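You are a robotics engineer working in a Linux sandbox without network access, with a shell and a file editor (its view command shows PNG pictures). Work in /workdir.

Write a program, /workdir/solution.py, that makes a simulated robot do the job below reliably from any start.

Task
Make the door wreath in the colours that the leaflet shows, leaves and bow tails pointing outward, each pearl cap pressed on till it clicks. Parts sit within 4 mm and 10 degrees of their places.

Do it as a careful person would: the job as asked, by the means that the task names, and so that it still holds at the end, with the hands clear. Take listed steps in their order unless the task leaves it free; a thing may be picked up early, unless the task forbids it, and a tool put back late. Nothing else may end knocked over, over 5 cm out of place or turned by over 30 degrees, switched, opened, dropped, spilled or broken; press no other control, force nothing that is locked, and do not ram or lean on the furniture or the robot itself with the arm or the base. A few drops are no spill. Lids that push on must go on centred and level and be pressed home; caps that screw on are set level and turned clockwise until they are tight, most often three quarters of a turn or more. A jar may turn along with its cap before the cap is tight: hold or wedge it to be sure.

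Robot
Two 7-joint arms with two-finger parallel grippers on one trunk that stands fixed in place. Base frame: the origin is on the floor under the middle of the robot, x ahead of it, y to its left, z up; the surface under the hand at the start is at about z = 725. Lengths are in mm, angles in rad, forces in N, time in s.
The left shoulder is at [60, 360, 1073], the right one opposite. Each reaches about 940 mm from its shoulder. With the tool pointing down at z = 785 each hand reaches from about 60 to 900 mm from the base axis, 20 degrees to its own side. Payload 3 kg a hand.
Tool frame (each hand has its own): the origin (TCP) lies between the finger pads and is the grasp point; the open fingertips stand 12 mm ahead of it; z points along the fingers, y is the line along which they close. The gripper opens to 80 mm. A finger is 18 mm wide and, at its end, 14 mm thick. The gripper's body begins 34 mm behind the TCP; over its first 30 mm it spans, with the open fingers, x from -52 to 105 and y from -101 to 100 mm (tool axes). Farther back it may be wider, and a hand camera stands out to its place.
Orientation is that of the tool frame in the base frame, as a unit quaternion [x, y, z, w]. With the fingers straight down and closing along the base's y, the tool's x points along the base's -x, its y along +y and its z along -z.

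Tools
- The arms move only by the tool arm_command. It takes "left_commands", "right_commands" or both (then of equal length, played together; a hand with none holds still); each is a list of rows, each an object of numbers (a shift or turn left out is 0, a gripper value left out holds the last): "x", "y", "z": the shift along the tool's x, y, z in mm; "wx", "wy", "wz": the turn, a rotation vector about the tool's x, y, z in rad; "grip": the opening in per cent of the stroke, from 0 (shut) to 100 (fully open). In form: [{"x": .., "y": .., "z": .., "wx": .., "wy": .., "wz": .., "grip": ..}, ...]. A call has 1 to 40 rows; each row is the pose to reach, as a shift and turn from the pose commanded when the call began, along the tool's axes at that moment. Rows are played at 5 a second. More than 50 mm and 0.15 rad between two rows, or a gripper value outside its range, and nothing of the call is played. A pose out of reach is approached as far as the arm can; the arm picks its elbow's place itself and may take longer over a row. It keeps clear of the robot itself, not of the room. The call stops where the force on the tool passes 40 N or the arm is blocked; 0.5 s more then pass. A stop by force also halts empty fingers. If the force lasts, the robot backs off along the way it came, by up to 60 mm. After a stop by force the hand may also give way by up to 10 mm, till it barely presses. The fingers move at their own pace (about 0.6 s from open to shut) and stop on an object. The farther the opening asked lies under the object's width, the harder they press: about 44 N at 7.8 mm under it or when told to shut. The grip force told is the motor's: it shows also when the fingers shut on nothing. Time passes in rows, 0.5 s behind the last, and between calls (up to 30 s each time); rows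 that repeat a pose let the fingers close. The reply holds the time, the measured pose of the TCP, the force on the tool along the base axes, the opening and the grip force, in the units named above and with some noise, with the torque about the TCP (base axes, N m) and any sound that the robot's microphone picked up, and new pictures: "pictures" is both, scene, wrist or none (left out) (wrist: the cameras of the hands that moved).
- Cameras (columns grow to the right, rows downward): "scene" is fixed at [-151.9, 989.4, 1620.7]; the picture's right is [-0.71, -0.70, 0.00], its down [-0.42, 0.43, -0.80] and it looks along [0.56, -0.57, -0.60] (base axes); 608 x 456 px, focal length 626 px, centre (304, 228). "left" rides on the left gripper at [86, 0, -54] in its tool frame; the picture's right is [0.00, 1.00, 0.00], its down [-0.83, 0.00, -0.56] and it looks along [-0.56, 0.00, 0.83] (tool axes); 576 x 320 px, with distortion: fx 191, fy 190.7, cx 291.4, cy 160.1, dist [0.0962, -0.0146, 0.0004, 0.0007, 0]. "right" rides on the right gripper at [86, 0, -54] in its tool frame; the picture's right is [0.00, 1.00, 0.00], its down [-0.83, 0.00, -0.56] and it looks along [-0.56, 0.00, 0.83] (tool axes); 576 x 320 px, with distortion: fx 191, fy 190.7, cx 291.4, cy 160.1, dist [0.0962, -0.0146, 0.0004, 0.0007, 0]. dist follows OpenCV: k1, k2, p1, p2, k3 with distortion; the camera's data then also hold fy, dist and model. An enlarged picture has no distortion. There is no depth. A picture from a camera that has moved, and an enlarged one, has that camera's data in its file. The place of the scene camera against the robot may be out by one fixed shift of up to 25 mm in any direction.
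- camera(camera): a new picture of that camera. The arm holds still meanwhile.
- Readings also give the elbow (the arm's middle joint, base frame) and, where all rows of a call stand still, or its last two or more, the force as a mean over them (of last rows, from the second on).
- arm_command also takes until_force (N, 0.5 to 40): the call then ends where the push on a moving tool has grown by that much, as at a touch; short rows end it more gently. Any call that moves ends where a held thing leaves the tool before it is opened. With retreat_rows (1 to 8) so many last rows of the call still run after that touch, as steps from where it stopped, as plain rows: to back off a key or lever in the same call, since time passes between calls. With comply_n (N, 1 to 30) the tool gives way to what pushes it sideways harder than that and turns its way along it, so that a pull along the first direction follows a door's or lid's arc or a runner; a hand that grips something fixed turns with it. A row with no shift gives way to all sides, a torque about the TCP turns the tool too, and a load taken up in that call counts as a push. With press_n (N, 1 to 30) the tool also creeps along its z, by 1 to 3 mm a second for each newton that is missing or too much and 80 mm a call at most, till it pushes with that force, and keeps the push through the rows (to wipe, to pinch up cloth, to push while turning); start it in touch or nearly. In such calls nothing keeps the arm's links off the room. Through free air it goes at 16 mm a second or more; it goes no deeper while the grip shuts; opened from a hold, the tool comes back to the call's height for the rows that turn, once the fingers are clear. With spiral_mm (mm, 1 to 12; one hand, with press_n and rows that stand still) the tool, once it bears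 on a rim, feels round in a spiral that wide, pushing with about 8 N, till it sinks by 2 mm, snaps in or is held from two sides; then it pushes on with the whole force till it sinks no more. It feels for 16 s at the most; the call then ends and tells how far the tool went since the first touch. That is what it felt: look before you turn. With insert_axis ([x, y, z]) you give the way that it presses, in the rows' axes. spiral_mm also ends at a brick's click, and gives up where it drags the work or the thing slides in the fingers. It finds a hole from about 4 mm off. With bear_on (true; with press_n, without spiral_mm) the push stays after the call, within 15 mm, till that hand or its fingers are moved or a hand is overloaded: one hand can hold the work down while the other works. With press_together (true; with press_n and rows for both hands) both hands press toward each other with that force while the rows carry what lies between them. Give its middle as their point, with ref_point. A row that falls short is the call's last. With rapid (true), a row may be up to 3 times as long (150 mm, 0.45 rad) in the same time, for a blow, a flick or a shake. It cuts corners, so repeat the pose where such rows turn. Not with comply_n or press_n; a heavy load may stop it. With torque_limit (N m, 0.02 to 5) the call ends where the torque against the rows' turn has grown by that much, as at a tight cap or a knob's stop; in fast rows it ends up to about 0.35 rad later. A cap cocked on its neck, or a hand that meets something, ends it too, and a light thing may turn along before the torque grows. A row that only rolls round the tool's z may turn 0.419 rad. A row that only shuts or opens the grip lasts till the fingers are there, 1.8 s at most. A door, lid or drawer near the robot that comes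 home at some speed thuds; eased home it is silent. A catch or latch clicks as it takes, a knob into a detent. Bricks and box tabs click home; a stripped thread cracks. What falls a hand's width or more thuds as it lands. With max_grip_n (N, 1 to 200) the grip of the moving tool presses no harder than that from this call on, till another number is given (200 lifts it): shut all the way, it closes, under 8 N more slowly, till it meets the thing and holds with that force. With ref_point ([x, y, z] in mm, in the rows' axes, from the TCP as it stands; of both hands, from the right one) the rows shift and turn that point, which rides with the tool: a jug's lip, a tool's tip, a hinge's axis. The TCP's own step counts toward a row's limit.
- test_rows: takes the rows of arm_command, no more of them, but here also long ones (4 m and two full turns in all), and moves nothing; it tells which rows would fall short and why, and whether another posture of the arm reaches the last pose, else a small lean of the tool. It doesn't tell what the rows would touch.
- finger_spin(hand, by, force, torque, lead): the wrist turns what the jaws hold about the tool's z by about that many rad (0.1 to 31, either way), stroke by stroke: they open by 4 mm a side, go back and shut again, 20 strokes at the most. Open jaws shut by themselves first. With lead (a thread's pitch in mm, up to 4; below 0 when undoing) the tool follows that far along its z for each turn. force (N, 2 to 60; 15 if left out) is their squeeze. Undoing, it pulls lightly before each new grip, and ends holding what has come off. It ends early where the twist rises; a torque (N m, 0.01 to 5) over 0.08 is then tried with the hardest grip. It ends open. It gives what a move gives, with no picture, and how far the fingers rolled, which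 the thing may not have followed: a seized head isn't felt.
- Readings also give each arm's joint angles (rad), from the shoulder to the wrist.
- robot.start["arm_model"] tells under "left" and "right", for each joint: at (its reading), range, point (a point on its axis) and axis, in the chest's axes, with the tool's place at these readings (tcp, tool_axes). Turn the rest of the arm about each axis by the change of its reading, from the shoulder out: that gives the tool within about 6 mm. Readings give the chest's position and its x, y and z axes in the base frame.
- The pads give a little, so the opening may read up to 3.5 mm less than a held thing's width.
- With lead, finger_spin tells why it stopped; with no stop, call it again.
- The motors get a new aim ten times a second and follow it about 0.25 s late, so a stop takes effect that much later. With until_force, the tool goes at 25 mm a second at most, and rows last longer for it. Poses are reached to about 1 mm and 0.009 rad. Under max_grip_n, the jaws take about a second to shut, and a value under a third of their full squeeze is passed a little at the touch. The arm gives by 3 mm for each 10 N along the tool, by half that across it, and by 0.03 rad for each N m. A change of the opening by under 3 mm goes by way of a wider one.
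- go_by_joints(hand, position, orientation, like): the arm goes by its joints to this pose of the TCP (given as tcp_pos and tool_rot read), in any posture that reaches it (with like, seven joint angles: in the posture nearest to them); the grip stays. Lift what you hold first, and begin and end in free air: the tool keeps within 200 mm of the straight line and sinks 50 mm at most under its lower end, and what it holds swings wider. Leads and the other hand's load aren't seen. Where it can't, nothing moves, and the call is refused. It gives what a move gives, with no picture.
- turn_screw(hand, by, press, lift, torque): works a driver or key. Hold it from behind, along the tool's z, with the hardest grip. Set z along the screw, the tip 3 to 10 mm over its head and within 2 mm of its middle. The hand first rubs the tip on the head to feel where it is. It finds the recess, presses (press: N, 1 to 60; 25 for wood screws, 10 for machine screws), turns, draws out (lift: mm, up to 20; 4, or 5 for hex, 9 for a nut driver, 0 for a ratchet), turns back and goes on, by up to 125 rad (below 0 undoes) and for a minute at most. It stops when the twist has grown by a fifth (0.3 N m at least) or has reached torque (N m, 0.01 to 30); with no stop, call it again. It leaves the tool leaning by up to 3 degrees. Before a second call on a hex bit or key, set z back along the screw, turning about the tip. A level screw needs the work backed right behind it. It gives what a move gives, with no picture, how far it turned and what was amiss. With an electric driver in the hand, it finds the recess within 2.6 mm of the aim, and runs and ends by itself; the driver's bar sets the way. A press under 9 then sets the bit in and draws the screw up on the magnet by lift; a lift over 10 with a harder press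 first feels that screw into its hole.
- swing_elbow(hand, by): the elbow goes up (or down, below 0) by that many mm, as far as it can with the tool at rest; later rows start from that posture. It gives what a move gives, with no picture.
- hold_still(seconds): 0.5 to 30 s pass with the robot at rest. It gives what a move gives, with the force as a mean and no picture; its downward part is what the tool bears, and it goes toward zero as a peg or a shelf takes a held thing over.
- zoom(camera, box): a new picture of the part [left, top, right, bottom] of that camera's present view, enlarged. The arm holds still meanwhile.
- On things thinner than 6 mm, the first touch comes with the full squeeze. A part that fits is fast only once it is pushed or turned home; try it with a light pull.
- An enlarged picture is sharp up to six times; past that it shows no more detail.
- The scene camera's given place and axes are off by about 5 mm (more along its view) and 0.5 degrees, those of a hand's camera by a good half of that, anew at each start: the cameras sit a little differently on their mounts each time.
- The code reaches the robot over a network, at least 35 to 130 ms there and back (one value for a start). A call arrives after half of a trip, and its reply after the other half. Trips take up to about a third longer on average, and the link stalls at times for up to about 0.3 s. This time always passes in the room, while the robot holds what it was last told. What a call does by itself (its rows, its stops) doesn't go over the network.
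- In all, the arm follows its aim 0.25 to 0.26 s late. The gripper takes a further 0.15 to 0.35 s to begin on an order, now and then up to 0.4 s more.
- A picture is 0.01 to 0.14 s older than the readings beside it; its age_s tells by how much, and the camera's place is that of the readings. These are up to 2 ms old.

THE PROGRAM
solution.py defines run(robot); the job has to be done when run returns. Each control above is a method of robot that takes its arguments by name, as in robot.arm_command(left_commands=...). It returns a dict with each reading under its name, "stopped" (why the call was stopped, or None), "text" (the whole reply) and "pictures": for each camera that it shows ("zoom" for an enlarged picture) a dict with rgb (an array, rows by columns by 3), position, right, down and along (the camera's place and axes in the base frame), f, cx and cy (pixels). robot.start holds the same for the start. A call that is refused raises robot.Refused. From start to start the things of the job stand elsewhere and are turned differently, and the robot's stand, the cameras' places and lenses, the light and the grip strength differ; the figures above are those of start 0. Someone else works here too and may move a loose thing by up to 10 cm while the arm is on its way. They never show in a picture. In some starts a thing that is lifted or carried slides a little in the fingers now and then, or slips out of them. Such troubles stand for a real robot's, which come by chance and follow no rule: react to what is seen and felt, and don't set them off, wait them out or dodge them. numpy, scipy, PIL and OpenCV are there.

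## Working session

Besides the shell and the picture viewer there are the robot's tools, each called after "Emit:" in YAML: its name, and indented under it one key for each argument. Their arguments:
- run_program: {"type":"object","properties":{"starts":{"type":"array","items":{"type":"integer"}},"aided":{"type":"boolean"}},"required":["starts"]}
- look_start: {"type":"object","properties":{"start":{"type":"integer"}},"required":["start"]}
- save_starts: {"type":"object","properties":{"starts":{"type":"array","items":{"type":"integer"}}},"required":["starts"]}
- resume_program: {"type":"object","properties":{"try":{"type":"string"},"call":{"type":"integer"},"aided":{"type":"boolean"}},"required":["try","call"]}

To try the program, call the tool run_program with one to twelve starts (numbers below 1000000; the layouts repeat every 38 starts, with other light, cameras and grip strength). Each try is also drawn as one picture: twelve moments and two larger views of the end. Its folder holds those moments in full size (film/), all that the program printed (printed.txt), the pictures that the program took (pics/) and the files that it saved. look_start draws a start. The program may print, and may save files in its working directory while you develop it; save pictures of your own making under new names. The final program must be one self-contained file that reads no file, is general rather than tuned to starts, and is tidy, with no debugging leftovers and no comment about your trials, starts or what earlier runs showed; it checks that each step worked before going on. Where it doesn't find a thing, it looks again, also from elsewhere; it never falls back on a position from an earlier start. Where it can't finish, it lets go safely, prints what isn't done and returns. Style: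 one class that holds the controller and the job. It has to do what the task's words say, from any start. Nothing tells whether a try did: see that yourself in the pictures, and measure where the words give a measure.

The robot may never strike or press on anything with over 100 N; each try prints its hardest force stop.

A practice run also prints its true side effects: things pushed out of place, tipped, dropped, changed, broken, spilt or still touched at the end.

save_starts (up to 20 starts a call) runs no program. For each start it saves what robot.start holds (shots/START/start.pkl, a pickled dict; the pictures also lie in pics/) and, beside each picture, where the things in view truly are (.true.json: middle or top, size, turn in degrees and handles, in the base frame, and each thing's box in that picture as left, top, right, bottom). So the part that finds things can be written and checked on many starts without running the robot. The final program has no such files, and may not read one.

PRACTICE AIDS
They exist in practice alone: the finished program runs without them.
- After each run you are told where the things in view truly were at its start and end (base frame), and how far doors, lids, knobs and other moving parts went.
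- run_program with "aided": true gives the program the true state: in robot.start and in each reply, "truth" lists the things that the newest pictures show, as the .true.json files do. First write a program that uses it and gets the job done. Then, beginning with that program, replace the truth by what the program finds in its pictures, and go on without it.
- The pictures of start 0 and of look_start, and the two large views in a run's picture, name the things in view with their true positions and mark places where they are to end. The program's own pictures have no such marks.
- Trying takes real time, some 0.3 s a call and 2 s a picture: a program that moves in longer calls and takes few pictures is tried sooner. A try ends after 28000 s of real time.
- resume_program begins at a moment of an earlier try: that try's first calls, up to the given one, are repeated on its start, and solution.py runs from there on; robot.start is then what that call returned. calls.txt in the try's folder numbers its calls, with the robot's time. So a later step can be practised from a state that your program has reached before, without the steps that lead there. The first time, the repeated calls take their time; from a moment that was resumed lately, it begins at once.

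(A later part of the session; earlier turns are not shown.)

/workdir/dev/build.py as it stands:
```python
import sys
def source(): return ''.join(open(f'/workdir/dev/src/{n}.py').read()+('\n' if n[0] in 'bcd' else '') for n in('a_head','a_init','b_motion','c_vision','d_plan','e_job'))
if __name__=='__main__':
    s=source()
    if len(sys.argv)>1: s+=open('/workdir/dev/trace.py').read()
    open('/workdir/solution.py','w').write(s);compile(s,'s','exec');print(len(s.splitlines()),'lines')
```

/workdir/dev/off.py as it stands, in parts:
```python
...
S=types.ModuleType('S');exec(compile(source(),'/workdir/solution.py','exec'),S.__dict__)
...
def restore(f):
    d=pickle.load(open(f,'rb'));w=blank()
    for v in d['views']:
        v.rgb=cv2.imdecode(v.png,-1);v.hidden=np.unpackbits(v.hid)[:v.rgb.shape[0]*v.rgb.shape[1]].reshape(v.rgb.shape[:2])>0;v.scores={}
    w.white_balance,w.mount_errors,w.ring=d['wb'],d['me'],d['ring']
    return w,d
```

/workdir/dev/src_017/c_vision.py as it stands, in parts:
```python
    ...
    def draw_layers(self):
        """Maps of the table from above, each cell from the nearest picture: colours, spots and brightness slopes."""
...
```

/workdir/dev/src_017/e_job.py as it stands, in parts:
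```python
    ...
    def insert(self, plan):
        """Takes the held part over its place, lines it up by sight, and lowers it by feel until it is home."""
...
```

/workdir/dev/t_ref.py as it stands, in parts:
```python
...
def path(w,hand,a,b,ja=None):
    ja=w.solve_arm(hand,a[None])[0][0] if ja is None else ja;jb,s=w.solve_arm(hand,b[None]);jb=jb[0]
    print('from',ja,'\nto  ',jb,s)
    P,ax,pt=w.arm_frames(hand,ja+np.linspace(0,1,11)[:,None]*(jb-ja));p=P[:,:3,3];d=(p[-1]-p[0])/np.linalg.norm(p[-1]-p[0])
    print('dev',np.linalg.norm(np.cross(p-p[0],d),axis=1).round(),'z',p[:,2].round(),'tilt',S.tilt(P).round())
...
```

Emit:
run_program:
  starts: [50,36,59,98,89,96,86,80,84,113,38,45]
  aided: true

```text
start 50: the program ran to its end; ended at 1077 s after 629 calls; force stops 0; side effects: none; picture: runs/017_start50/film.png
truly, at the start (base frame, mm): wreath ring middle [671.0, 79.0, 741.0], turned -91.0 degrees; pink blossom middle [451.0, 550.0, 733.0], turned -151.0 degrees; leaf sprig middle [806.0, -134.0, 733.0], turned 17.0 degrees; yellow blossom middle [757.0, 538.0, 739.0], turned 77.0 degrees; leaf sprig middle [776.0, -219.0, 737.0], turned 89.0 degrees; purple blossom middle [790.0, 259.0, 738.0], turned 104.0 degrees; leaf sprig middle [696.0, -432.0, 733.0], turned 83.0 degrees; purple blossom middle [436.0, 458.0, 733.0], turned 159.0 degrees; leaf sprig middle [507.0, -94.0, 733.0], turned 121.0 degrees; yellow blossom middle [596.0, 410.0, 741.0], turned -159.0 degrees; leaf sprig middle [397.0, -37.0, 733.0], turned -38.0 degrees; pink blossom middle [666.0, 331.0, 741.0], turned -180.0 degrees; leaf sprig middle [737.0, -340.0, 742.0], turned 144.0 degrees; ribbon bow middle [610.0, -197.0, 748.0], turned -133.0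 degrees; pearl cap middle [876.0, 356.0, 734.0], turned -42.0 degrees; pearl cap middle [783.0, 397.0, 742.0], turned -166.0 degrees
truly, at the end (base frame, mm): wreath ring middle [668.0, 78.0, 741.0], turned -91.0 degrees; pink blossom middle [591.0, 2.0, 747.0], turned 170.0 degrees; leaf sprig middle [630.0, 194.0, 752.0], turned 12.0 degrees; yellow blossom middle [678.0, 176.0, 747.0], turned 17.0 degrees; leaf sprig middle [547.0, 28.0, 752.0], turned 115.0 degrees; purple blossom middle [745.0, 120.0, 747.0], turned 85.0 degrees; leaf sprig middle [549.0, 132.0, 752.0], turned 64.0 degrees; purple blossom middle [745.0, 33.0, 747.0], turned 154.0 degrees; leaf sprig middle [627.0, -37.0, 752.0], turned 166.0 degrees; yellow blossom middle [676.0, -19.0, 747.0], turned 162.0 degrees; leaf sprig middle [730.0, 170.0, 752.0], turned -39.0 degrees; pink blossom middle [593.0, 157.0, 747.0], turned -172.0 degrees; leaf sprig middle [727.0, -15.0, 752.0], turned -142.0 degrees; ribbon bow middle [538.0, 80.0, 754.0], turned -91.0 degrees; pearl cap middle [744.0, 34.0, 759.0], turned -80.0 degrees; pearl cap middle [745.0, 121.0, 759.0], turned 154.0 degrees
The wreath is done.

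start 36: the program ran to its end; ended at 1157 s after 667 calls; force stops 0; side effects: none; picture: runs/017_start36/film.png
truly, at the start (base frame, mm): wreath ring middle [660.0, 130.0, 741.0], turned -92.0 degrees; pink blossom middle [499.0, 462.0, 735.0], turned -126.0 degrees; leaf sprig middle [533.0, -36.0, 733.0], turned 72.0 degrees; yellow blossom middle [623.0, 402.0, 741.0], turned -141.0 degrees; leaf sprig middle [565.0, -129.0, 741.0], turned 153.0 degrees; purple blossom middle [723.0, 313.0, 741.0], turned -14.0 degrees; leaf sprig middle [382.0, -80.0, 733.0], turned -23.0 degrees; purple blossom middle [548.0, 583.0, 737.0], turned 176.0 degrees; leaf sprig middle [750.0, -40.0, 740.0], turned 169.0 degrees; yellow blossom middle [399.0, 208.0, 733.0], turned 121.0 degrees; leaf sprig middle [433.0, 12.0, 733.0], turned 106.0 degrees; pink blossom middle [883.0, 464.0, 733.0], turned -135.0 degrees; leaf sprig middle [862.0, -346.0, 733.0], turned 46.0 degrees; ribbon bow middle [826.0, -149.0, 740.0], turned 152.0 degrees; pearl cap middle [496.0, 192.0, 734.0], turned -74.0 degrees; pearl cap middle [550.0, 666.0, 734.0], turned -39.0 degrees
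truly, at the end (base frame, mm): wreath ring middle [658.0, 128.0, 741.0], turned -91.0 degrees; pink blossom middle [583.0, 207.0, 747.0], turned -112.0 degrees; leaf sprig middle [537.0, 78.0, 752.0], turned 115.0 degrees; yellow blossom middle [669.0, 226.0, 747.0], turned -163.0 degrees; leaf sprig middle [718.0, 35.0, 752.0], turned -142.0 degrees; purple blossom middle [735.0, 170.0, 747.0], turned -35.0 degrees; leaf sprig middle [619.0, 244.0, 752.0], turned 12.0 degrees; purple blossom middle [735.0, 84.0, 747.0], turned 93.0 degrees; leaf sprig middle [720.0, 220.0, 752.0], turned -39.0 degrees; yellow blossom middle [666.0, 31.0, 747.0], turned 101.0 degrees; leaf sprig middle [538.0, 181.0, 752.0], turned 64.0 degrees; pink blossom middle [582.0, 51.0, 747.0], turned -129.0 degrees; leaf sprig middle [617.0, 13.0, 752.0], turned 167.0 degrees; ribbon bow middle [528.0, 129.0, 754.0], turned -91.0 degrees; pearl cap middle [666.0, 31.0, 759.0], turned -35.0 degrees; pearl cap middle [581.0, 51.0, 759.0], turned -46.0 degrees
The wreath is done.

start 59: the program ran to its end; ended at 7478 s after 4773 calls; force stops 0; side effects: none; picture: runs/017_start59/film.png
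truly, at the start (base frame, mm): wreath ring middle [566.0, 138.0, 741.0], turned -80.0 degrees; pink blossom middle [925.0, 478.0, 733.0], turned 71.0 degrees; leaf sprig middle [809.0, 52.0, 733.0], turned 15.0 degrees; yellow blossom middle [482.0, 419.0, 733.0], turned -134.0 degrees; leaf sprig middle [806.0, -122.0, 741.0], turned -17.0 degrees; purple blossom middle [774.0, 406.0, 741.0], turned -126.0 degrees; leaf sprig middle [922.0, -243.0, 733.0], turned -79.0 degrees; purple blossom middle [661.0, 514.0, 741.0], turned 57.0 degrees; leaf sprig middle [861.0, -350.0, 733.0], turned -176.0 degrees; yellow blossom middle [484.0, 589.0, 733.0], turned -1.0 degrees; leaf sprig middle [685.0, -83.0, 746.0], turned 177.0 degrees; pink blossom middle [648.0, 386.0, 741.0], turned -61.0 degrees; leaf sprig middle [592.0, -291.0, 741.0], turned -10.0 degrees; ribbon bow middle [406.0, -91.0, 740.0], turned 35.0 degrees; pearl cap middle [652.0, 659.0, 734.0], turned -42.0 degrees; pearl cap middle [606.0, 323.0, 742.0], turned 27.0 degrees
truly, at the end (base frame, mm): wreath ring middle [565.0, 140.0, 741.0], turned -81.0 degrees; pink blossom middle [503.0, 50.0, 747.0], turned -179.0 degrees; leaf sprig middle [610.0, 241.0, 752.0], turned -29.0 degrees; yellow blossom middle [558.0, 238.0, 747.0], turned -152.0 degrees; leaf sprig middle [507.0, 248.0, 752.0], turned 22.0 degrees; purple blossom middle [648.0, 109.0, 747.0], turned -137.0 degrees; leaf sprig middle [640.0, 59.0, 752.0], turned -132.0 degrees; purple blossom middle [634.0, 195.0, 747.0], turned -25.0 degrees; leaf sprig middle [455.0, 69.0, 752.0], turned 125.0 degrees; yellow blossom middle [590.0, 46.0, 747.0], turned -68.0 degrees; leaf sprig middle [545.0, 20.0, 752.0], turned 177.0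 degrees; pink blossom middle [478.0, 205.0, 747.0], turned -42.0 degrees; leaf sprig middle [438.0, 171.0, 752.0], turned 74.0 degrees; ribbon bow middle [437.0, 119.0, 754.0], turned -80.0 degrees; pearl cap middle [651.0, 659.0, 734.0], turned -42.0 degrees; pearl cap middle [558.0, 238.0, 759.0], turned -6.0 degrees
rl: it isn't where it was
white pearl: it isn't where it was
white pearl: it isn't where it was
white pearl: it doesn't go in
white pearl: it doesn't go in
white pearl: it doesn't go in
white pearl: it doesn't go in
white pearl: it isn't where it was
white pearl: it isn't where it was
white pearl: it isn't where it was
white pearl: it isn't where it was
white pearl: it doesn't go in
white pearl: it doesn't go in
white pearl: it doesn't go in
white pearl: it slipped in the fingers
white pearl: it doesn't go in
white pearl: it doesn't go in
white pearl: it isn't where it was
white pearl: it doesn't go in
white pearl: it isn't where it was
white pearl: it isn't where it was
white pearl: it isn't where it was
white pearl: it isn't where it was
white pearl: it isn't where it was
white pearl: it isn't where it was
white pearl: it isn't where it was
white pearl: it doesn't go in
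white pearl: it doesn't go in
white pearl: it doesn't go in
white pearl: it doesn't go in
white pearl: it isn't where it was
white pearl: it isn't where it was
white pearl: it isn't where it was
white pearl: it isn't where it was
white pearl: it isn't where it was
white pearl: it isn't where it was
white pearl: it isn't where it was
white pearl: it isn't where it was
white pearl: it doesn't go in
white pearl: it doesn't go in
white pearl: it doesn't go in
white pearl: it doesn't go in
white pearl: it isn't where it was
white pearl: it isn't where it was
white pearl: it isn't where it was
white pearl: it isn't where it was
white pearl: it isn't where it was
white pearl: it isn't where it was
white pearl: it isn't where it was
white pearl: it doesn't go in
white pearl: it doesn't go in
white pearl: it doesn't go in
white pearl: it doesn't go in
white pearl: it isn't where it was
white pearl: it isn't where it was
white pearl: it isn't where it was
white pearl: it isn't where it was
white pearl: it isn't where it was
white pearl: it isn't where it was
white pearl: it isn't where it was
white pearl: it doesn't go in
white pearl: it doesn't go in
white pearl: it doesn't go in
white pearl: it doesn't go in
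white pearl: it isn't where it was
white pearl: it isn't where it was
white pearl: it isn't where it was
white pearl: it isn't where it was
white pearl: it isn't where it was
white pearl: it isn't where it was
white pearl: it isn't where it was
white pearl: it doesn't go in
white pearl: it doesn't go in
Not done: white pearl, white pearl, white pearl, white pearl, white pearl, the last check

start 98: the program ran to its end; ended at 1405 s after 818 calls; force stops 0; side effects: none; picture: runs/017_start98/film.png
truly, at the start (base frame, mm): wreath ring middle [643.0, 66.0, 741.0], turned 89.0 degrees; pink blossom middle [356.0, 341.0, 733.0], turned -165.0 degrees; leaf sprig middle [786.0, -445.0, 733.0], turned -176.0 degrees; yellow blossom middle [636.0, 345.0, 741.0], turned -90.0 degrees; leaf sprig middle [407.0, -214.0, 733.0], turned -29.0 degrees; purple blossom middle [553.0, 241.0, 741.0], turned 28.0 degrees; leaf sprig middle [630.0, -482.0, 733.0], turned 93.0 degrees; purple blossom middle [658.0, 532.0, 733.0], turned 93.0 degrees; leaf sprig middle [633.0, -116.0, 734.0], turned 110.0 degrees; yellow blossom middle [719.0, 285.0, 741.0], turned 94.0 degrees; leaf sprig middle [570.0, -286.0, 746.0], turned 69.0 degrees; pink blossom middle [786.0, 415.0, 738.0], turned -173.0 degrees; leaf sprig middle [564.0, -384.0, 741.0], turned 124.0 degrees; ribbon bow middle [730.0, -268.0, 748.0], turned 167.0 degrees; pearl cap middle [443.0, 275.0, 734.0], turned -13.0 degrees; pearl cap middle [419.0, 184.0, 734.0], turned -155.0 degrees
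truly, at the end (base frame, mm): wreath ring middle [627.0, 62.0, 741.0], turned 88.0 degrees; pink blossom middle [701.0, -18.0, 747.0], turned 126.0 degrees; leaf sprig middle [746.0, 7.0, 752.0], turned -117.0 degrees; yellow blossom middle [616.0, -36.0, 747.0], turned -104.0 degrees; leaf sprig middle [670.0, 176.0, 752.0], turned -14.0 degrees; purple blossom middle [552.0, 107.0, 747.0], turned 31.0 degrees; leaf sprig middle [749.0, 110.0, 752.0], turned -66.0 degrees; purple blossom middle [550.0, 20.0, 747.0], turned 84.0 degrees; leaf sprig middle [564.0, -29.0, 752.0], turned 140.0 degrees; yellow blossom middle [622.0, 160.0, 747.0], turned 101.0 degrees; leaf sprig middle [569.0, 156.0, 752.0], turned 37.0 degrees; pink blossom middle [706.0, 138.0, 747.0], turned 110.0 degrees; leaf sprig middle [664.0, -55.0, 752.0], turned -169.0 degrees; ribbon bow middle [757.0, 59.0, 754.0], turned 88.0 degrees; pearl cap middle [701.0, -18.0, 759.0], turned -58.0 degrees; pearl cap middle [616.0, -35.0, 759.0], turned 149.0 degrees
pink blossom: it slipped in the fingers
white pearl: it doesn't seem to be home
white pearl: it slipped in the fingers
The wreath is done.

start 89: the program ran to its end; ended at 1392 s after 796 calls; force stops 0; side effects: none; picture: runs/017_start89/film.png
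truly, at the start (base frame, mm): wreath ring middle [658.0, 30.0, 741.0], turned -90.0 degrees; pink blossom middle [778.0, 373.0, 741.0], turned -165.0 degrees; leaf sprig middle [444.0, -95.0, 733.0], turned 33.0 degrees; yellow blossom middle [691.0, 351.0, 741.0], turned 7.0 degrees; leaf sprig middle [766.0, -439.0, 740.0], turned 32.0 degrees; purple blossom middle [693.0, 251.0, 741.0], turned -178.0 degrees; leaf sprig middle [632.0, -260.0, 748.0], turned -90.0 degrees; purple blossom middle [368.0, 416.0, 733.0], turned -64.0 degrees; leaf sprig middle [620.0, -132.0, 740.0], turned 150.0 degrees; yellow blossom middle [460.0, 473.0, 733.0], turned -109.0 degrees; leaf sprig middle [646.0, -374.0, 741.0], turned 128.0 degrees; pink blossom middle [395.0, 122.0, 733.0], turned -74.0 degrees; leaf sprig middle [818.0, -291.0, 740.0], turned 84.0 degrees; ribbon bow middle [575.0, -268.0, 748.0], turned -77.0 degrees; pearl cap middle [364.0, 211.0, 734.0], turned 52.0 degrees; pearl cap middle [676.0, 438.0, 742.0], turned 73.0 degrees
truly, at the end (base frame, mm): wreath ring middle [655.0, 30.0, 741.0], turned -90.0 degrees; pink blossom middle [580.0, 108.0, 747.0], turned -172.0 degrees; leaf sprig middle [535.0, 82.0, 752.0], turned 64.0 degrees; yellow blossom middle [664.0, 127.0, 747.0], turned 17.0 degrees; leaf sprig middle [535.0, -21.0, 752.0], turned 115.0 degrees; purple blossom middle [732.0, 73.0, 747.0], turned 146.0 degrees; leaf sprig middle [616.0, 146.0, 752.0], turned 13.0 degrees; purple blossom middle [732.0, -14.0, 747.0], turned -146.0 degrees; leaf sprig middle [716.0, 122.0, 752.0], turned -39.0 degrees; yellow blossom middle [664.0, -67.0, 747.0], turned 161.0 degrees; leaf sprig middle [715.0, -62.0, 752.0], turned -142.0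 degrees; pink blossom middle [578.0, -48.0, 747.0], turned -69.0 degrees; leaf sprig middle [615.0, -85.0, 752.0], turned 167.0 degrees; ribbon bow middle [525.0, 31.0, 754.0], turned -91.0 degrees; pearl cap middle [579.0, -48.0, 759.0], turned -6.0 degrees; pearl cap middle [732.0, 73.0, 759.0], turned 55.0 degrees
green leaf: it slipped in the fingers
The wreath is done.

start 96: the program ran to its end; ended at 2562 s after 1339 calls; force stops 0; side effects: none; picture: runs/017_start96/film.png
truly, at the start (base frame, mm): wreath ring middle [658.0, 31.0, 741.0], turned -90.0 degrees; pink blossom middle [373.0, 254.0, 733.0], turned -135.0 degrees; leaf sprig middle [602.0, -489.0, 733.0], turned -168.0 degrees; yellow blossom middle [664.0, 490.0, 738.0], turned 108.0 degrees; leaf sprig middle [599.0, -280.0, 747.0], turned -50.0 degrees; purple blossom middle [889.0, 260.0, 733.0], turned 9.0 degrees; leaf sprig middle [767.0, -466.0, 733.0], turned -138.0 degrees; purple blossom middle [519.0, 287.0, 741.0], turned -4.0 degrees; leaf sprig middle [881.0, -300.0, 733.0], turned 1.0 degrees; yellow blossom middle [695.0, 304.0, 741.0], turned -104.0 degrees; leaf sprig middle [786.0, -158.0, 740.0], turned 105.0 degrees; pink blossom middle [696.0, 214.0, 741.0], turned 60.0 degrees; leaf sprig middle [515.0, -275.0, 737.0], turned -17.0 degrees; ribbon bow middle [579.0, -371.0, 748.0], turned 61.0 degrees; pearl cap middle [762.0, 291.0, 742.0], turned 32.0 degrees; pearl cap middle [849.0, 517.0, 734.0], turned 103.0 degrees
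truly, at the end (base frame, mm): wreath ring middle [656.0, 30.0, 741.0], turned -89.0 degrees; pink blossom middle [581.0, -48.0, 747.0], turned 172.0 degrees; leaf sprig middle [618.0, -85.0, 752.0], turned 168.0 degrees; yellow blossom middle [666.0, -67.0, 747.0], turned -16.0 degrees; leaf sprig middle [537.0, -22.0, 752.0], turned 116.0 degrees; purple blossom middle [928.0, 198.0, 733.0], turned 4.0 degrees; leaf sprig middle [718.0, -61.0, 752.0], turned -141.0 degrees; purple blossom middle [733.0, 75.0, 747.0], turned 26.0 degrees; leaf sprig middle [536.0, 81.0, 752.0], turned 65.0 degrees; yellow blossom middle [664.0, 129.0, 747.0], turned -103.0 degrees; leaf sprig middle [716.0, 124.0, 752.0], turned -38.0 degrees; pink blossom middle [580.0, 108.0, 747.0], turned 69.0 degrees; leaf sprig middle [616.0, 146.0, 752.0], turned 13.0 degrees; ribbon bow middle [527.0, 29.0, 754.0], turned -90.0 degrees; pearl cap middle [733.0, 75.0, 759.0], turned 13.0 degrees; pearl cap middle [849.0, 517.0, 734.0], turned 112.0 degrees
green leaf: the grip is 0 mm wide
purple blossom: it slipped in the fingers
purple blossom: no hand can take it
purple blossom: no hand can take it
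purple blossom: no hand can take it
purple blossom: no hand can take it
purple blossom: no hand can take it
purple blossom: no hand can take it
purple blossom: no hand can take it
purple blossom: no hand can take it
purple blossom: no hand can take it
purple blossom: no hand can take it
white pearl: it slipped in the fingers
white pearl: it slipped in the fingers
white pearl: it isn't where it was
white pearl: it isn't where it was
purple blossom: no hand can take it
purple blossom: no hand can take it
purple blossom: no hand can take it
purple blossom: no hand can take it
purple blossom: no hand can take it
purple blossom: no hand can take it
purple blossom: no hand can take it
purple blossom: no hand can take it
purple blossom: no hand can take it
Not done: purple blossom, white pearl

start 86: the program ran to its end; ended at 1255 s after 712 calls; force stops 0; side effects: none; picture: runs/017_start86/film.png
truly, at the start (base frame, mm): wreath ring middle [493.0, 138.0, 741.0], turned 103.0 degrees; pink blossom middle [619.0, 671.0, 733.0], turned -57.0 degrees; leaf sprig middle [768.0, -73.0, 739.0], turned -99.0 degrees; yellow blossom middle [512.0, 651.0, 733.0], turned 27.0 degrees; leaf sprig middle [819.0, -144.0, 733.0], turned 131.0 degrees; purple blossom middle [765.0, 408.0, 741.0], turned 101.0 degrees; leaf sprig middle [434.0, -78.0, 733.0], turned -177.0 degrees; purple blossom middle [642.0, 415.0, 741.0], turned 117.0 degrees; leaf sprig middle [574.0, -90.0, 741.0], turned 57.0 degrees; yellow blossom middle [797.0, 208.0, 733.0], turned 89.0 degrees; leaf sprig middle [338.0, -90.0, 733.0], turned 49.0 degrees; pink blossom middle [409.0, 477.0, 733.0], turned -134.0 degrees; leaf sprig middle [761.0, 64.0, 733.0], turned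 2.0 degrees; ribbon bow middle [909.0, -194.0, 740.0], turned 163.0 degrees; pearl cap middle [400.0, 410.0, 734.0], turned 162.0 degrees; pearl cap middle [615.0, 328.0, 742.0], turned 138.0 degrees
truly, at the end (base frame, mm): wreath ring middle [492.0, 137.0, 741.0], turned 103.0 degrees; pink blossom middle [583.0, 78.0, 747.0], turned -158.0 degrees; leaf sprig middle [621.0, 113.0, 752.0], turned -102.0 degrees; yellow blossom middle [462.0, 229.0, 747.0], turned -63.0 degrees; leaf sprig middle [412.0, 212.0, 752.0], turned 52.0 degrees; purple blossom middle [407.0, 160.0, 747.0], turned 48.0 degrees; leaf sprig middle [557.0, 33.0, 752.0], turned -154.0 degrees; purple blossom middle [428.0, 77.0, 747.0], turned 99.0 degrees; leaf sprig middle [454.0, 32.0, 752.0], turned 155.0 degrees; yellow blossom middle [506.0, 39.0, 747.0], turned 91.0 degrees; leaf sprig middle [505.0, 258.0, 752.0], turned 0.0 degrees; pink blossom middle [547.0, 230.0, 747.0], turned -115.0 degrees; leaf sprig middle [597.0, 214.0, 752.0], turned -51.0 degrees; ribbon bow middle [618.0, 166.0, 754.0], turned 103.0 degrees; pearl cap middle [548.0, 230.0, 759.0], turned 170.0 degrees; pearl cap middle [506.0, 39.0, 759.0], turned 126.0 degrees
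pink blossom: the grip is 0 mm wide
The wreath is done.

start 80: the program ran to its end; ended at 1536 s after 884 calls; force stops 0; side effects: none; picture: runs/017_start80/film.png
truly, at the start (base frame, mm): wreath ring middle [664.0, 24.0, 741.0], turned -94.0 degrees; pink blossom middle [658.0, 448.0, 741.0], turned -130.0 degrees; leaf sprig middle [652.0, -343.0, 748.0], turned -165.0 degrees; yellow blossom middle [639.0, 290.0, 741.0], turned -42.0 degrees; leaf sprig middle [782.0, -276.0, 736.0], turned 29.0 degrees; purple blossom middle [378.0, 250.0, 733.0], turned 172.0 degrees; leaf sprig middle [554.0, -332.0, 741.0], turned 148.0 degrees; purple blossom middle [746.0, 234.0, 741.0], turned 26.0 degrees; leaf sprig middle [505.0, -198.0, 736.0], turned 130.0 degrees; yellow blossom middle [749.0, 438.0, 741.0], turned -21.0 degrees; leaf sprig middle [832.0, -386.0, 733.0], turned 148.0 degrees; pink blossom middle [414.0, 391.0, 733.0], turned 56.0 degrees; leaf sprig middle [802.0, -170.0, 734.0], turned 19.0 degrees; ribbon bow middle [393.0, 40.0, 740.0], turned -105.0 degrees; pearl cap middle [665.0, 216.0, 742.0], turned -47.0 degrees; pearl cap middle [529.0, 187.0, 734.0], turned 158.0 degrees
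truly, at the end (base frame, mm): wreath ring middle [663.0, 21.0, 741.0], turned -93.0 degrees; pink blossom middle [582.0, -52.0, 747.0], turned 168.0 degrees; leaf sprig middle [539.0, -22.0, 752.0], turned 112.0 degrees; yellow blossom middle [677.0, 118.0, 747.0], turned -47.0 degrees; leaf sprig middle [545.0, 80.0, 752.0], turned 61.0 degrees; purple blossom middle [736.0, -27.0, 747.0], turned 91.0 degrees; leaf sprig middle [616.0, -92.0, 752.0], turned 164.0 degrees; purple blossom middle [742.0, 60.0, 747.0], turned 22.0 degrees; leaf sprig middle [717.0, -75.0, 752.0], turned -145.0 degrees; yellow blossom middle [666.0, -77.0, 747.0], turned -140.0 degrees; leaf sprig middle [728.0, 110.0, 752.0], turned -42.0 degrees; pink blossom middle [592.0, 105.0, 747.0], turned 5.0 degrees; leaf sprig middle [629.0, 139.0, 752.0], turned 9.0 degrees; ribbon bow middle [532.0, 29.0, 752.0], turned -93.0 degrees; pearl cap middle [677.0, 118.0, 759.0], turned -34.0 degrees; pearl cap middle [665.0, -76.0, 759.0], turned 141.0 degrees
pink blossom: it has slid too far in the fingers
yellow blossom: it can't be made out in the fingers
yellow blossom: it slipped in the fingers
yellow blossom: the fingers met something on the way in
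purple blossom: it slipped in the fingers
The wreath is done.

start 84: the program ran to its end; ended at 1354 s after 768 calls; force stops 0; side effects: none; picture: runs/017_start84/film.png
truly, at the start (base frame, mm): wreath ring middle [642.0, 97.0, 741.0], turned -88.0 degrees; pink blossom middle [760.0, 598.0, 733.0], turned -132.0 degrees; leaf sprig middle [875.0, -308.0, 733.0], turned -138.0 degrees; yellow blossom middle [574.0, 616.0, 733.0], turned -153.0 degrees; leaf sprig middle [854.0, -400.0, 733.0], turned 113.0 degrees; purple blossom middle [806.0, 402.0, 741.0], turned 156.0 degrees; leaf sprig middle [857.0, -22.0, 733.0], turned -159.0 degrees; purple blossom middle [667.0, 431.0, 741.0], turned -112.0 degrees; leaf sprig middle [785.0, -408.0, 733.0], turned 14.0 degrees; yellow blossom middle [854.0, 321.0, 733.0], turned 1.0 degrees; leaf sprig middle [718.0, -111.0, 741.0], turned 97.0 degrees; pink blossom middle [445.0, 313.0, 733.0], turned -138.0 degrees; leaf sprig middle [623.0, -65.0, 733.0], turned -2.0 degrees; ribbon bow middle [560.0, -277.0, 748.0], turned -109.0 degrees; pearl cap middle [653.0, 332.0, 742.0], turned 155.0 degrees; pearl cap middle [843.0, 498.0, 734.0], turned 85.0 degrees
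truly, at the end (base frame, mm): wreath ring middle [639.0, 95.0, 741.0], turned -88.0 degrees; pink blossom middle [566.0, 15.0, 747.0], turned 173.0 degrees; leaf sprig middle [697.0, 190.0, 752.0], turned -37.0 degrees; yellow blossom middle [645.0, 193.0, 747.0], turned 139.0 degrees; leaf sprig middle [603.0, -21.0, 752.0], turned 169.0 degrees; purple blossom middle [717.0, 54.0, 747.0], turned 95.0 degrees; leaf sprig middle [702.0, 5.0, 752.0], turned -140.0 degrees; purple blossom middle [715.0, 142.0, 747.0], turned -153.0 degrees; leaf sprig middle [518.0, 144.0, 752.0], turned 66.0 degrees; yellow blossom middle [651.0, -2.0, 747.0], turned -15.0 degrees; leaf sprig middle [521.0, 41.0, 752.0], turned 117.0 degrees; pink blossom middle [561.0, 172.0, 747.0], turned -169.0 degrees; leaf sprig middle [596.0, 210.0, 752.0], turned 14.0 degrees; ribbon bow middle [509.0, 92.0, 754.0], turned -88.0 degrees; pearl cap middle [645.0, 193.0, 759.0], turned 145.0 degrees; pearl cap middle [717.0, 55.0, 759.0], turned 62.0 degrees
The wreath is done.

start 113: the program ran to its end; ended at 1515 s after 765 calls; force stops 0; side effects: none; picture: runs/017_start113/film.png
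truly, at the start (base frame, mm): wreath ring middle [467.0, 139.0, 741.0], turned 90.0 degrees; pink blossom middle [455.0, 596.0, 733.0], turned 119.0 degrees; leaf sprig middle [520.0, -275.0, 735.0], turned -20.0 degrees; yellow blossom middle [570.0, 457.0, 741.0], turned -2.0 degrees; leaf sprig middle [538.0, -224.0, 741.0], turned -114.0 degrees; purple blossom middle [642.0, 562.0, 741.0], turned 68.0 degrees; leaf sprig middle [596.0, -304.0, 741.0], turned -158.0 degrees; purple blossom middle [660.0, 461.0, 741.0], turned 48.0 degrees; leaf sprig middle [835.0, -161.0, 733.0], turned 47.0 degrees; yellow blossom middle [853.0, 440.0, 733.0], turned -27.0 degrees; leaf sprig middle [594.0, -45.0, 737.0], turned -169.0 degrees; pink blossom middle [595.0, 316.0, 741.0], turned -34.0 degrees; leaf sprig middle [726.0, -362.0, 733.0], turned -69.0 degrees; ribbon bow middle [771.0, -15.0, 740.0], turned 131.0 degrees; pearl cap middle [391.0, 387.0, 734.0], turned -140.0 degrees; pearl cap middle [420.0, 443.0, 734.0], turned 28.0 degrees
truly, at the end (base frame, mm): wreath ring middle [468.0, 138.0, 741.0], turned 90.0 degrees; pink blossom middle [543.0, 59.0, 747.0], turned 8.0 degrees; leaf sprig middle [508.0, 252.0, 752.0], turned -13.0 degrees; yellow blossom middle [458.0, 40.0, 747.0], turned -43.0 degrees; leaf sprig middle [588.0, 188.0, 752.0], turned -65.0 degrees; purple blossom middle [391.0, 181.0, 747.0], turned 33.0 degrees; leaf sprig middle [587.0, 85.0, 752.0], turned -116.0 degrees; purple blossom middle [390.0, 94.0, 747.0], turned -35.0 degrees; leaf sprig middle [408.0, 230.0, 752.0], turned 38.0 degrees; yellow blossom middle [956.0, 424.0, 733.0], turned 18.0 degrees; leaf sprig middle [507.0, 21.0, 752.0], turned -168.0 degrees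; pink blossom middle [544.0, 215.0, 747.0], turned -69.0 degrees; leaf sprig middle [406.0, 45.0, 752.0], turned 141.0 degrees; ribbon bow middle [597.0, 136.0, 754.0], turned 90.0 degrees; pearl cap middle [543.0, 58.0, 759.0], turned 134.0 degrees; pearl cap middle [391.0, 94.0, 759.0], turned -41.0 degrees
yellow blossom: it isn't where it was
yellow blossom: no hand can take it
yellow blossom: no hand can take it
yellow blossom: the grip is 0 mm wide
yellow blossom: no hand can take it
yellow blossom: no hand can take it
yellow blossom: no hand can take it
yellow blossom: no hand can take it
yellow blossom: no hand can take it
yellow blossom: no hand can take it
yellow blossom: no hand can take it
purple blossom: it can't be made out in the fingers
yellow blossom: no hand can take it
yellow blossom: no hand can take it
yellow blossom: no hand can take it
yellow blossom: no hand can take it
yellow blossom: no hand can take it
yellow blossom: no hand can take it
yellow blossom: no hand can take it
yellow blossom: no hand can take it
yellow blossom: no hand can take it
Not done: yellow blossom, white pearl

start 38: the program ran to its end; ended at 1093 s after 628 calls; force stops 0; side effects: none; picture: runs/017_start38/film.png
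truly, at the start (base frame, mm): wreath ring middle [665.0, 36.0, 741.0], turned -89.0 degrees; pink blossom middle [663.0, 359.0, 741.0], turned 85.0 degrees; leaf sprig middle [554.0, -128.0, 733.0], turned 66.0 degrees; yellow blossom middle [456.0, 236.0, 733.0], turned 31.0 degrees; leaf sprig middle [571.0, -260.0, 741.0], turned -62.0 degrees; purple blossom middle [458.0, 355.0, 733.0], turned 108.0 degrees; leaf sprig middle [418.0, -132.0, 733.0], turned -138.0 degrees; purple blossom middle [834.0, 408.0, 733.0], turned -173.0 degrees; leaf sprig middle [463.0, 10.0, 733.0], turned 64.0 degrees; yellow blossom middle [675.0, 524.0, 733.0], turned -4.0 degrees; leaf sprig middle [473.0, -312.0, 733.0], turned -161.0 degrees; pink blossom middle [462.0, 129.0, 733.0], turned 78.0 degrees; leaf sprig middle [616.0, -470.0, 733.0], turned 6.0 degrees; ribbon bow middle [769.0, -458.0, 740.0], turned -179.0 degrees; pearl cap middle [553.0, 570.0, 734.0], turned -44.0 degrees; pearl cap middle [599.0, 529.0, 734.0], turned 24.0 degrees
truly, at the end (base frame, mm): wreath ring middle [661.0, 38.0, 741.0], turned -89.0 degrees; pink blossom middle [584.0, 115.0, 747.0], turned 70.0 degrees; leaf sprig middle [542.0, -15.0, 752.0], turned 117.0 degrees; yellow blossom middle [671.0, -59.0, 747.0], turned 44.0 degrees; leaf sprig middle [619.0, 153.0, 752.0], turned 14.0 degrees; purple blossom middle [738.0, 83.0, 747.0], turned 26.0 degrees; leaf sprig middle [723.0, -53.0, 752.0], turned -140.0 degrees; purple blossom middle [739.0, -4.0, 747.0], turned 155.0 degrees; leaf sprig middle [540.0, 88.0, 752.0], turned 65.0 degrees; yellow blossom middle [668.0, 136.0, 747.0], turned 18.0 degrees; leaf sprig middle [623.0, -78.0, 752.0], turned 168.0 degrees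; pink blossom middle [587.0, -41.0, 747.0], turned 52.0 degrees; leaf sprig middle [720.0, 132.0, 752.0], turned -38.0 degrees; ribbon bow middle [531.0, 36.0, 754.0], turned -89.0 degrees; pearl cap middle [584.0, 115.0, 759.0], turned -134.0 degrees; pearl cap middle [737.0, 83.0, 759.0], turned -16.0 degrees
The wreath is done.

start 45: the program ran to its end; ended at 65 s after 50 calls; force stops 0; side effects: none; picture: runs/017_start45/film.png
truly, at the start (base frame, mm): wreath ring middle [648.0, 136.0, 741.0], turned -92.0 degrees; pink blossom middle [581.0, 415.0, 741.0], turned 22.0 degrees; leaf sprig middle [864.0, -188.0, 733.0], turned 63.0 degrees; yellow blossom middle [445.0, 614.0, 733.0], turned 156.0 degrees; leaf sprig middle [615.0, -219.0, 741.0], turned 139.0 degrees; purple blossom middle [673.0, 311.0, 741.0], turned 161.0 degrees; leaf sprig middle [536.0, -266.0, 740.0], turned 54.0 degrees; purple blossom middle [725.0, 397.0, 741.0], turned -15.0 degrees; leaf sprig middle [744.0, -385.0, 733.0], turned -103.0 degrees; yellow blossom middle [703.0, 624.0, 733.0], turned 38.0 degrees; leaf sprig middle [771.0, -27.0, 733.0], turned 97.0 degrees; pink blossom middle [828.0, 406.0, 733.0], turned -95.0 degrees; leaf sprig middle [391.0, -68.0, 733.0], turned 128.0 degrees; ribbon bow middle [525.0, -181.0, 748.0], turned -113.0 degrees; pearl cap middle [647.0, 396.0, 742.0], turned -92.0 degrees; pearl cap middle [664.0, 694.0, 734.0], turned -93.0 degrees
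truly, at the end (base frame, mm): wreath ring middle [648.0, 136.0, 741.0], turned -92.0 degrees; pink blossom middle [581.0, 415.0, 741.0], turned 22.0 degrees; leaf sprig middle [864.0, -188.0, 733.0], turned 63.0 degrees; yellow blossom middle [445.0, 614.0, 733.0], turned 156.0 degrees; leaf sprig middle [615.0, -219.0, 741.0], turned 139.0 degrees; purple blossom middle [673.0, 311.0, 741.0], turned 161.0 degrees; leaf sprig middle [536.0, -266.0, 740.0], turned 54.0 degrees; purple blossom middle [725.0, 397.0, 741.0], turned -15.0 degrees; leaf sprig middle [744.0, -385.0, 733.0], turned -103.0 degrees; yellow blossom middle [703.0, 624.0, 733.0], turned 38.0 degrees; leaf sprig middle [771.0, -27.0, 733.0], turned 97.0 degrees; pink blossom middle [828.0, 406.0, 733.0], turned -95.0 degrees; leaf sprig middle [391.0, -68.0, 733.0], turned 128.0 degrees; ribbon bow middle [525.0, -181.0, 748.0], turned -113.0 degrees; pearl cap middle [647.0, 396.0, 742.0], turned -92.0 degrees; pearl cap middle [664.0, 694.0, 734.0], turned -93.0 degrees
getting ready: the right camera can't get a view of [624. 958. 745.]
getting ready: the right camera can't get a view of [624. 958. 745.]
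getting ready: the right camera can't get a view of [624. 958. 745.]
getting ready: the right camera can't get a view of [624. 958. 745.]
Not done: the whole wreath
```

```bash
cd /workdir; python dev/sm.py 017 | cut -c1-1100
```

```text
017_start113 16 plain; #765 clearing the hands True clock 1515 cpu 278 rss 320
get SURVEY fit_leaflet3:.26 SURVEY | gre #205 r5 c3.4 t24/10 ip | pin #258 l2 ipp | yel #339 l4 P69:.31 P70:.00 !#343 it isn't where it was | yel L71:.00 L72:.00 NONE NONE !#353 no hand can take it | yel NONE NONE !#359 no hand can take it | yel #366 lRELAY c9.3 t30/30 !#374 the grip is 0 mm wide | yel NONE NONE !#382 no hand can take it | yel NONE NONE !#390 no hand can take it | yel NONE NONE !#398 no hand can take it | yel NONE NONE !#406 no hand can take it | yel NONE NONE !#414 no hand can take it | yel NONE NONE !#422 no hand can take it | yel NONE NONE !#430 no hand can take it | pur #461 l6 i H95:.25 H96:.27/2.8 H97:.20 H98:.07 H99:.21 H100:.17 H101:.22 !#472 it can't be made out in the fingers | che C158:.00 C160:.24 | yel NONE NONE !#699 no hand can take it | yel NONE NONE !#707 no hand can take it | yel NONE NONE !#715 no hand can take it | yel NONE NONE !#723 no hand can take it | yel NONE NONE !#731 no hand can take it | yel NONE NONE !#739 no hand can take it | yel NONE NONE !#747 no hand can take it | yel NONE NONE !#755 no hand can take it | yel NONE NONE !#763 no han
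017_start36 21 plain; #667 clearing the hands True clock 1156 cpu 95 rss 334
gre #101 lRELAY c18.8 t15/65 | whi #467 lRELAY c12.8 t36/20 | whi #486 l-4 c4.5 t48/30 i H105:.57 H106:.57 H108:.59/3.1 H109:.58/3.4 R110:.45p* R112:.39/3.6 R113:.62/3.1
017_start38 21 plain; #628 clearing the hands True clock 1093 cpu 84 rss 322
che C147:.56
017_start45 1 plain; #50 clearing the hands True clock 65 cpu 7 rss 265
get fit_leaflet1:.14 SURVEY !#48 the right camera can't get a view of | get !#48 the right camera can't get a view of | get !#48 the right camera can't get a view of | get !#48 the right camera can't get a view of
017_start50 20 plain; #629 clearing the hands True clock 1077 cpu 85 rss 339
gre #130 r-3 c3.4 t24/10 i | che C147:.32
017_start59 13 plain; #4773 clearing the hands True clock 7478 cpu 900 rss 342
gre #126 l-5 c3.4 t24/10 i | gre #203 rRELAY c3.7 t23/22 | gre #248 r1 c3.3 t3/25 i | pin #274 l2 P51:.29 P52:.00 !#278 it isn't where it was | pin #285 l2 c3.8 t32/30 i | pin L60:.53 L61:.48 L62:.40 !#315 it isn't where it was | pin SURVEY #371 l-2 i | whi #497 l-4 ip* <pop> !#519 it doesn't seem to be home | whi CLICK* | whi #571 l6 Q#579 !#582 it slipped in the fingers | whi SURVEY #636 l-4 i R122:.53 i R124:.49 R125:.58 i R127:.46 R128:.56 !#662 it doesn't go in | whi !#667 it slipped in the fingers | whi SURVEY L130:.00 L131:.00 L132:.00 !#724 it isn't where it was | whi SURVEY L134:.00 L135:.00 L136:.00 !#781 it isn't where it was | whi SURVEY #836 l-4 i !#862 it doesn't go in | whi #873 l-4 i !#899 it doesn't go in | whi #910 l-4 i !#936 it doesn't go in | whi #947 l-4 i !#973 it doesn't go in | whi L174:.00 L175:.00 L176:.00 !#987 it isn't where it was | whi SURVEY L178:.00 L179:.00 L180:.00 !#1045 it isn't where it was | whi SURVEY L182:.00 L183:.00 L184:.00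 !#1103 it isn't where it was | whi SURVEY L186:.00 L187:.00 L188:.00 !#1161 it isn't where it was | whi SURVEY #1215 l
017_start80 18 plain; #884 clearing the hands True clock 1536 cpu 123 rss 320
gre #101 r-3 c3.3 t20/10 i | gre #182 rRELAY c11.5 t24/61 | pin #281 l-2 i H53:.97/4.8 !#294 it has slid too far in the fingers | yel #384 l4 i H79:.39/2.9 H80:.37/2.6 H81:.39 H82:.14/3.6 H83:.39 H84:.12 H85:.30 !#395 it can't be made out in the fingers | yel <thud> Q#396 !#399 it slipped in the fingers | yel SURVEY #452 lRELAY c31.6 t10/10 !#458 the fingers met something on the way in | yel #464 lRELAY c32.1 t10/10 | yel #482 lRELAY c34.8 t10/10 | yel #501 lRELAY c36.2 t30/56 | pur #548 l-6 !#558 it slipped in the fingers | pur SURVEY #610 r6 i | whi #815 l-6 i H165:.38 H166:.74/3.9p* | che C186:.52
017_start84 20 plain; #768 clearing the hands True clock 1354 cpu 129 rss 320
gre #153 r5 c6.3 t37/30 i | gre #178 r-5 c3.0 t8/30 ip | whi #422 lRELAY c12.2 t3/10 | whi #441 rRELAY c11.7 t4/10 | whi #462 rRELAY c11.6 t2/0 | whi #481 rRELAY c11.6 t2/0 | whi #500 rRELAY c11.6 t1/0 | whi #519 rRELAY c11.7 t3/10 | whi #537 rRELAY c11.3 t18/52
017_start86 18 plain; #712 clearing the hands True clock 1255 cpu 104 rss 337
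pin #287 l-2 !#295 the grip is 0 mm wide | pur #378 l-6 ipp | whi #462 lRELAY c12.6 t19/30 | whi #482 rRELAY c11.9 t13/0 | whi #502 lRELAY c11.0 t21/54 | whi #582 l2 Q#585 ip* | red #671 r0 c3.4 t21/20 ip | che C157:.56 C158:.44
017_start89 19 plain; #796 clearing the hands True clock 1392 cpu 117 rss 333
gre #102 lRELAY c13.3 t20/65 | gre #175 rRELAY c19.4 t10/10 | gre #194 lRELAY c13.0 t20/65 | gre #289 rRELAY c19.1 t0/0 !#299 it slipped in the fingers | gre SURVEY #352 rRELAY c19.8 t22/22 | gre #371 lRELAY c17.3 t15/65 | yel L80:.36 L81:.14 #480 l-4 i | yel #506 l4 i H92:.94/2.7 | che C168:.44
017_start96 16 plain; #1339 clearing the hands True clock 2562 cpu 418 rss 330
gre #103 rRELAY c19.3 t10/10 | gre #121 lRELAY c13.2 t20/65 | gre #167 lRELAY c9.9 t30/45 !#177 the grip is 0 mm wide | gre #212 rRELAY c6.1 t22/21 | gre #307 rRELAY c13.6 t21/64 | pur #466 l-6 Q#474 !#477 it slipped in the fingers | pur SURVEY #530 l-6 i | pur NONE NONE !#557 no hand can take it | pur NONE NONE !#565 no hand can take it | pur NONE NONE !#573 no hand can take it | pur NONE NONE !#579 no hand can take it | pur NONE NONE !#587 no hand can take it | pur NONE NONE !#593 no hand can take it | pur NONE NONE !#601 no hand can take it | pur NONE NONE !#607 no hand can take it | pur NONE NONE !#615 no hand can take it | pur NONE NONE !#621 no hand can take it | whi #659 l-4 i R122:.57p* | whi #716 lRELAY c12.1 t1/0 | whi #734 rRELAY c11.7 t2/10 | whi #754 rRELAY c9.3 t40/35 !#766 it slipped in the fingers | whi SURVEY #820 rRELAY c12.9 t20/30 | whi #870 l2 !#880 it slipped in the fingers | whi SURVEY L156:.24 L157:.36 L158:.22 !#936 it isn't where it was | whi SURVEY L160:.39 L161:.33 L162:.27 !#994 it isn't where it was | whi SURVEY #1047 rRELAY c11.6 t2/0 | whi #1067 rRELAY
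017_start98 18 plain; #818 clearing the hands True clock 1405 cpu 109 rss 337
pin #267 l2 Q#275 !#278 it slipped in the fingers | pin SURVEY #332 l2 ip | pur #438 l6 ipp | whi #616 l4 c3.5 t30/30 i R125:.53pp R126:.52 !#642 it doesn't seem to be home | whi CLICK* | whi #661 l-6 !#671 it slipped in the fingers | whi SURVEY L133:.00 | red PULL #778 r0 ip
```

```bash
cd /workdir; head -5 runs/017_start45/trace.txt | cut -c1-250; ls runs/017_start45/fits; cat > /tmp/t.py <<'EOF'
import sys;sys.path.insert(0,'/workdir/dev')
from off import *
w,d=restore('runs/017_start45/fits/002.pkl');w.overviews=d['views'];w.draw_layers();print(w.white_balance)
wood=np.max([w.layers[c] for c in S.HUES],0)
a=[(x[::-1,::-1].clip(0,1)*255).astype(np.uint8) for x in (wood,)]
ims=[v.rgb for v in w.overviews[:3]+w.overviews[6:9]]
top=np.vstack([np.hstack(ims[:3]),np.hstack(ims[3:])]);top=cv2.resize(top,(1290,478))
cv2.imwrite('dev/m1.png',np.vstack([top[:,:,::-1],cv2.cvtColor(np.pad(a[0],((0,0),(0,430))),cv2.COLOR_GRAY2BGR)]))
EOF
python /tmp/t.py
```

```text
  fit 1 fit_leaflet q0.14 [ 3.1  0.5  0.  -0.  -0.  -0.9] 
STOCK #48 [624. 958. 725.] y0 t0 leaflet [843.1 102.7 725. ] y3 t0 wall [ 500. -506.  725.] y-90 t0 [6, 3, 0, 2, 3, 0] [0. 0. 0. 0. 0. 0.] [0. 0. 0. 0. 0. 0.]
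TROUBLE #48 getting ready: the right camera can't get a view of [624. 958. 745.] ['get_ready', 'calibrate_cameras', 'look']
-- #48 getting ready False clock 56 cpu 6 rss 265
TROUBLE #48 getting ready: the right camera can't get a view of [624. 958. 745.] ['get_ready', 'calibrate_cameras', 'look']
001.pkl
001_fit_leaflet.jpg
002.pkl
002_map.png
{'left': array([1.07, 1.01, 0.93], dtype=float32), 'right': array([1.04, 0.98, 0.99], dtype=float32)}
```

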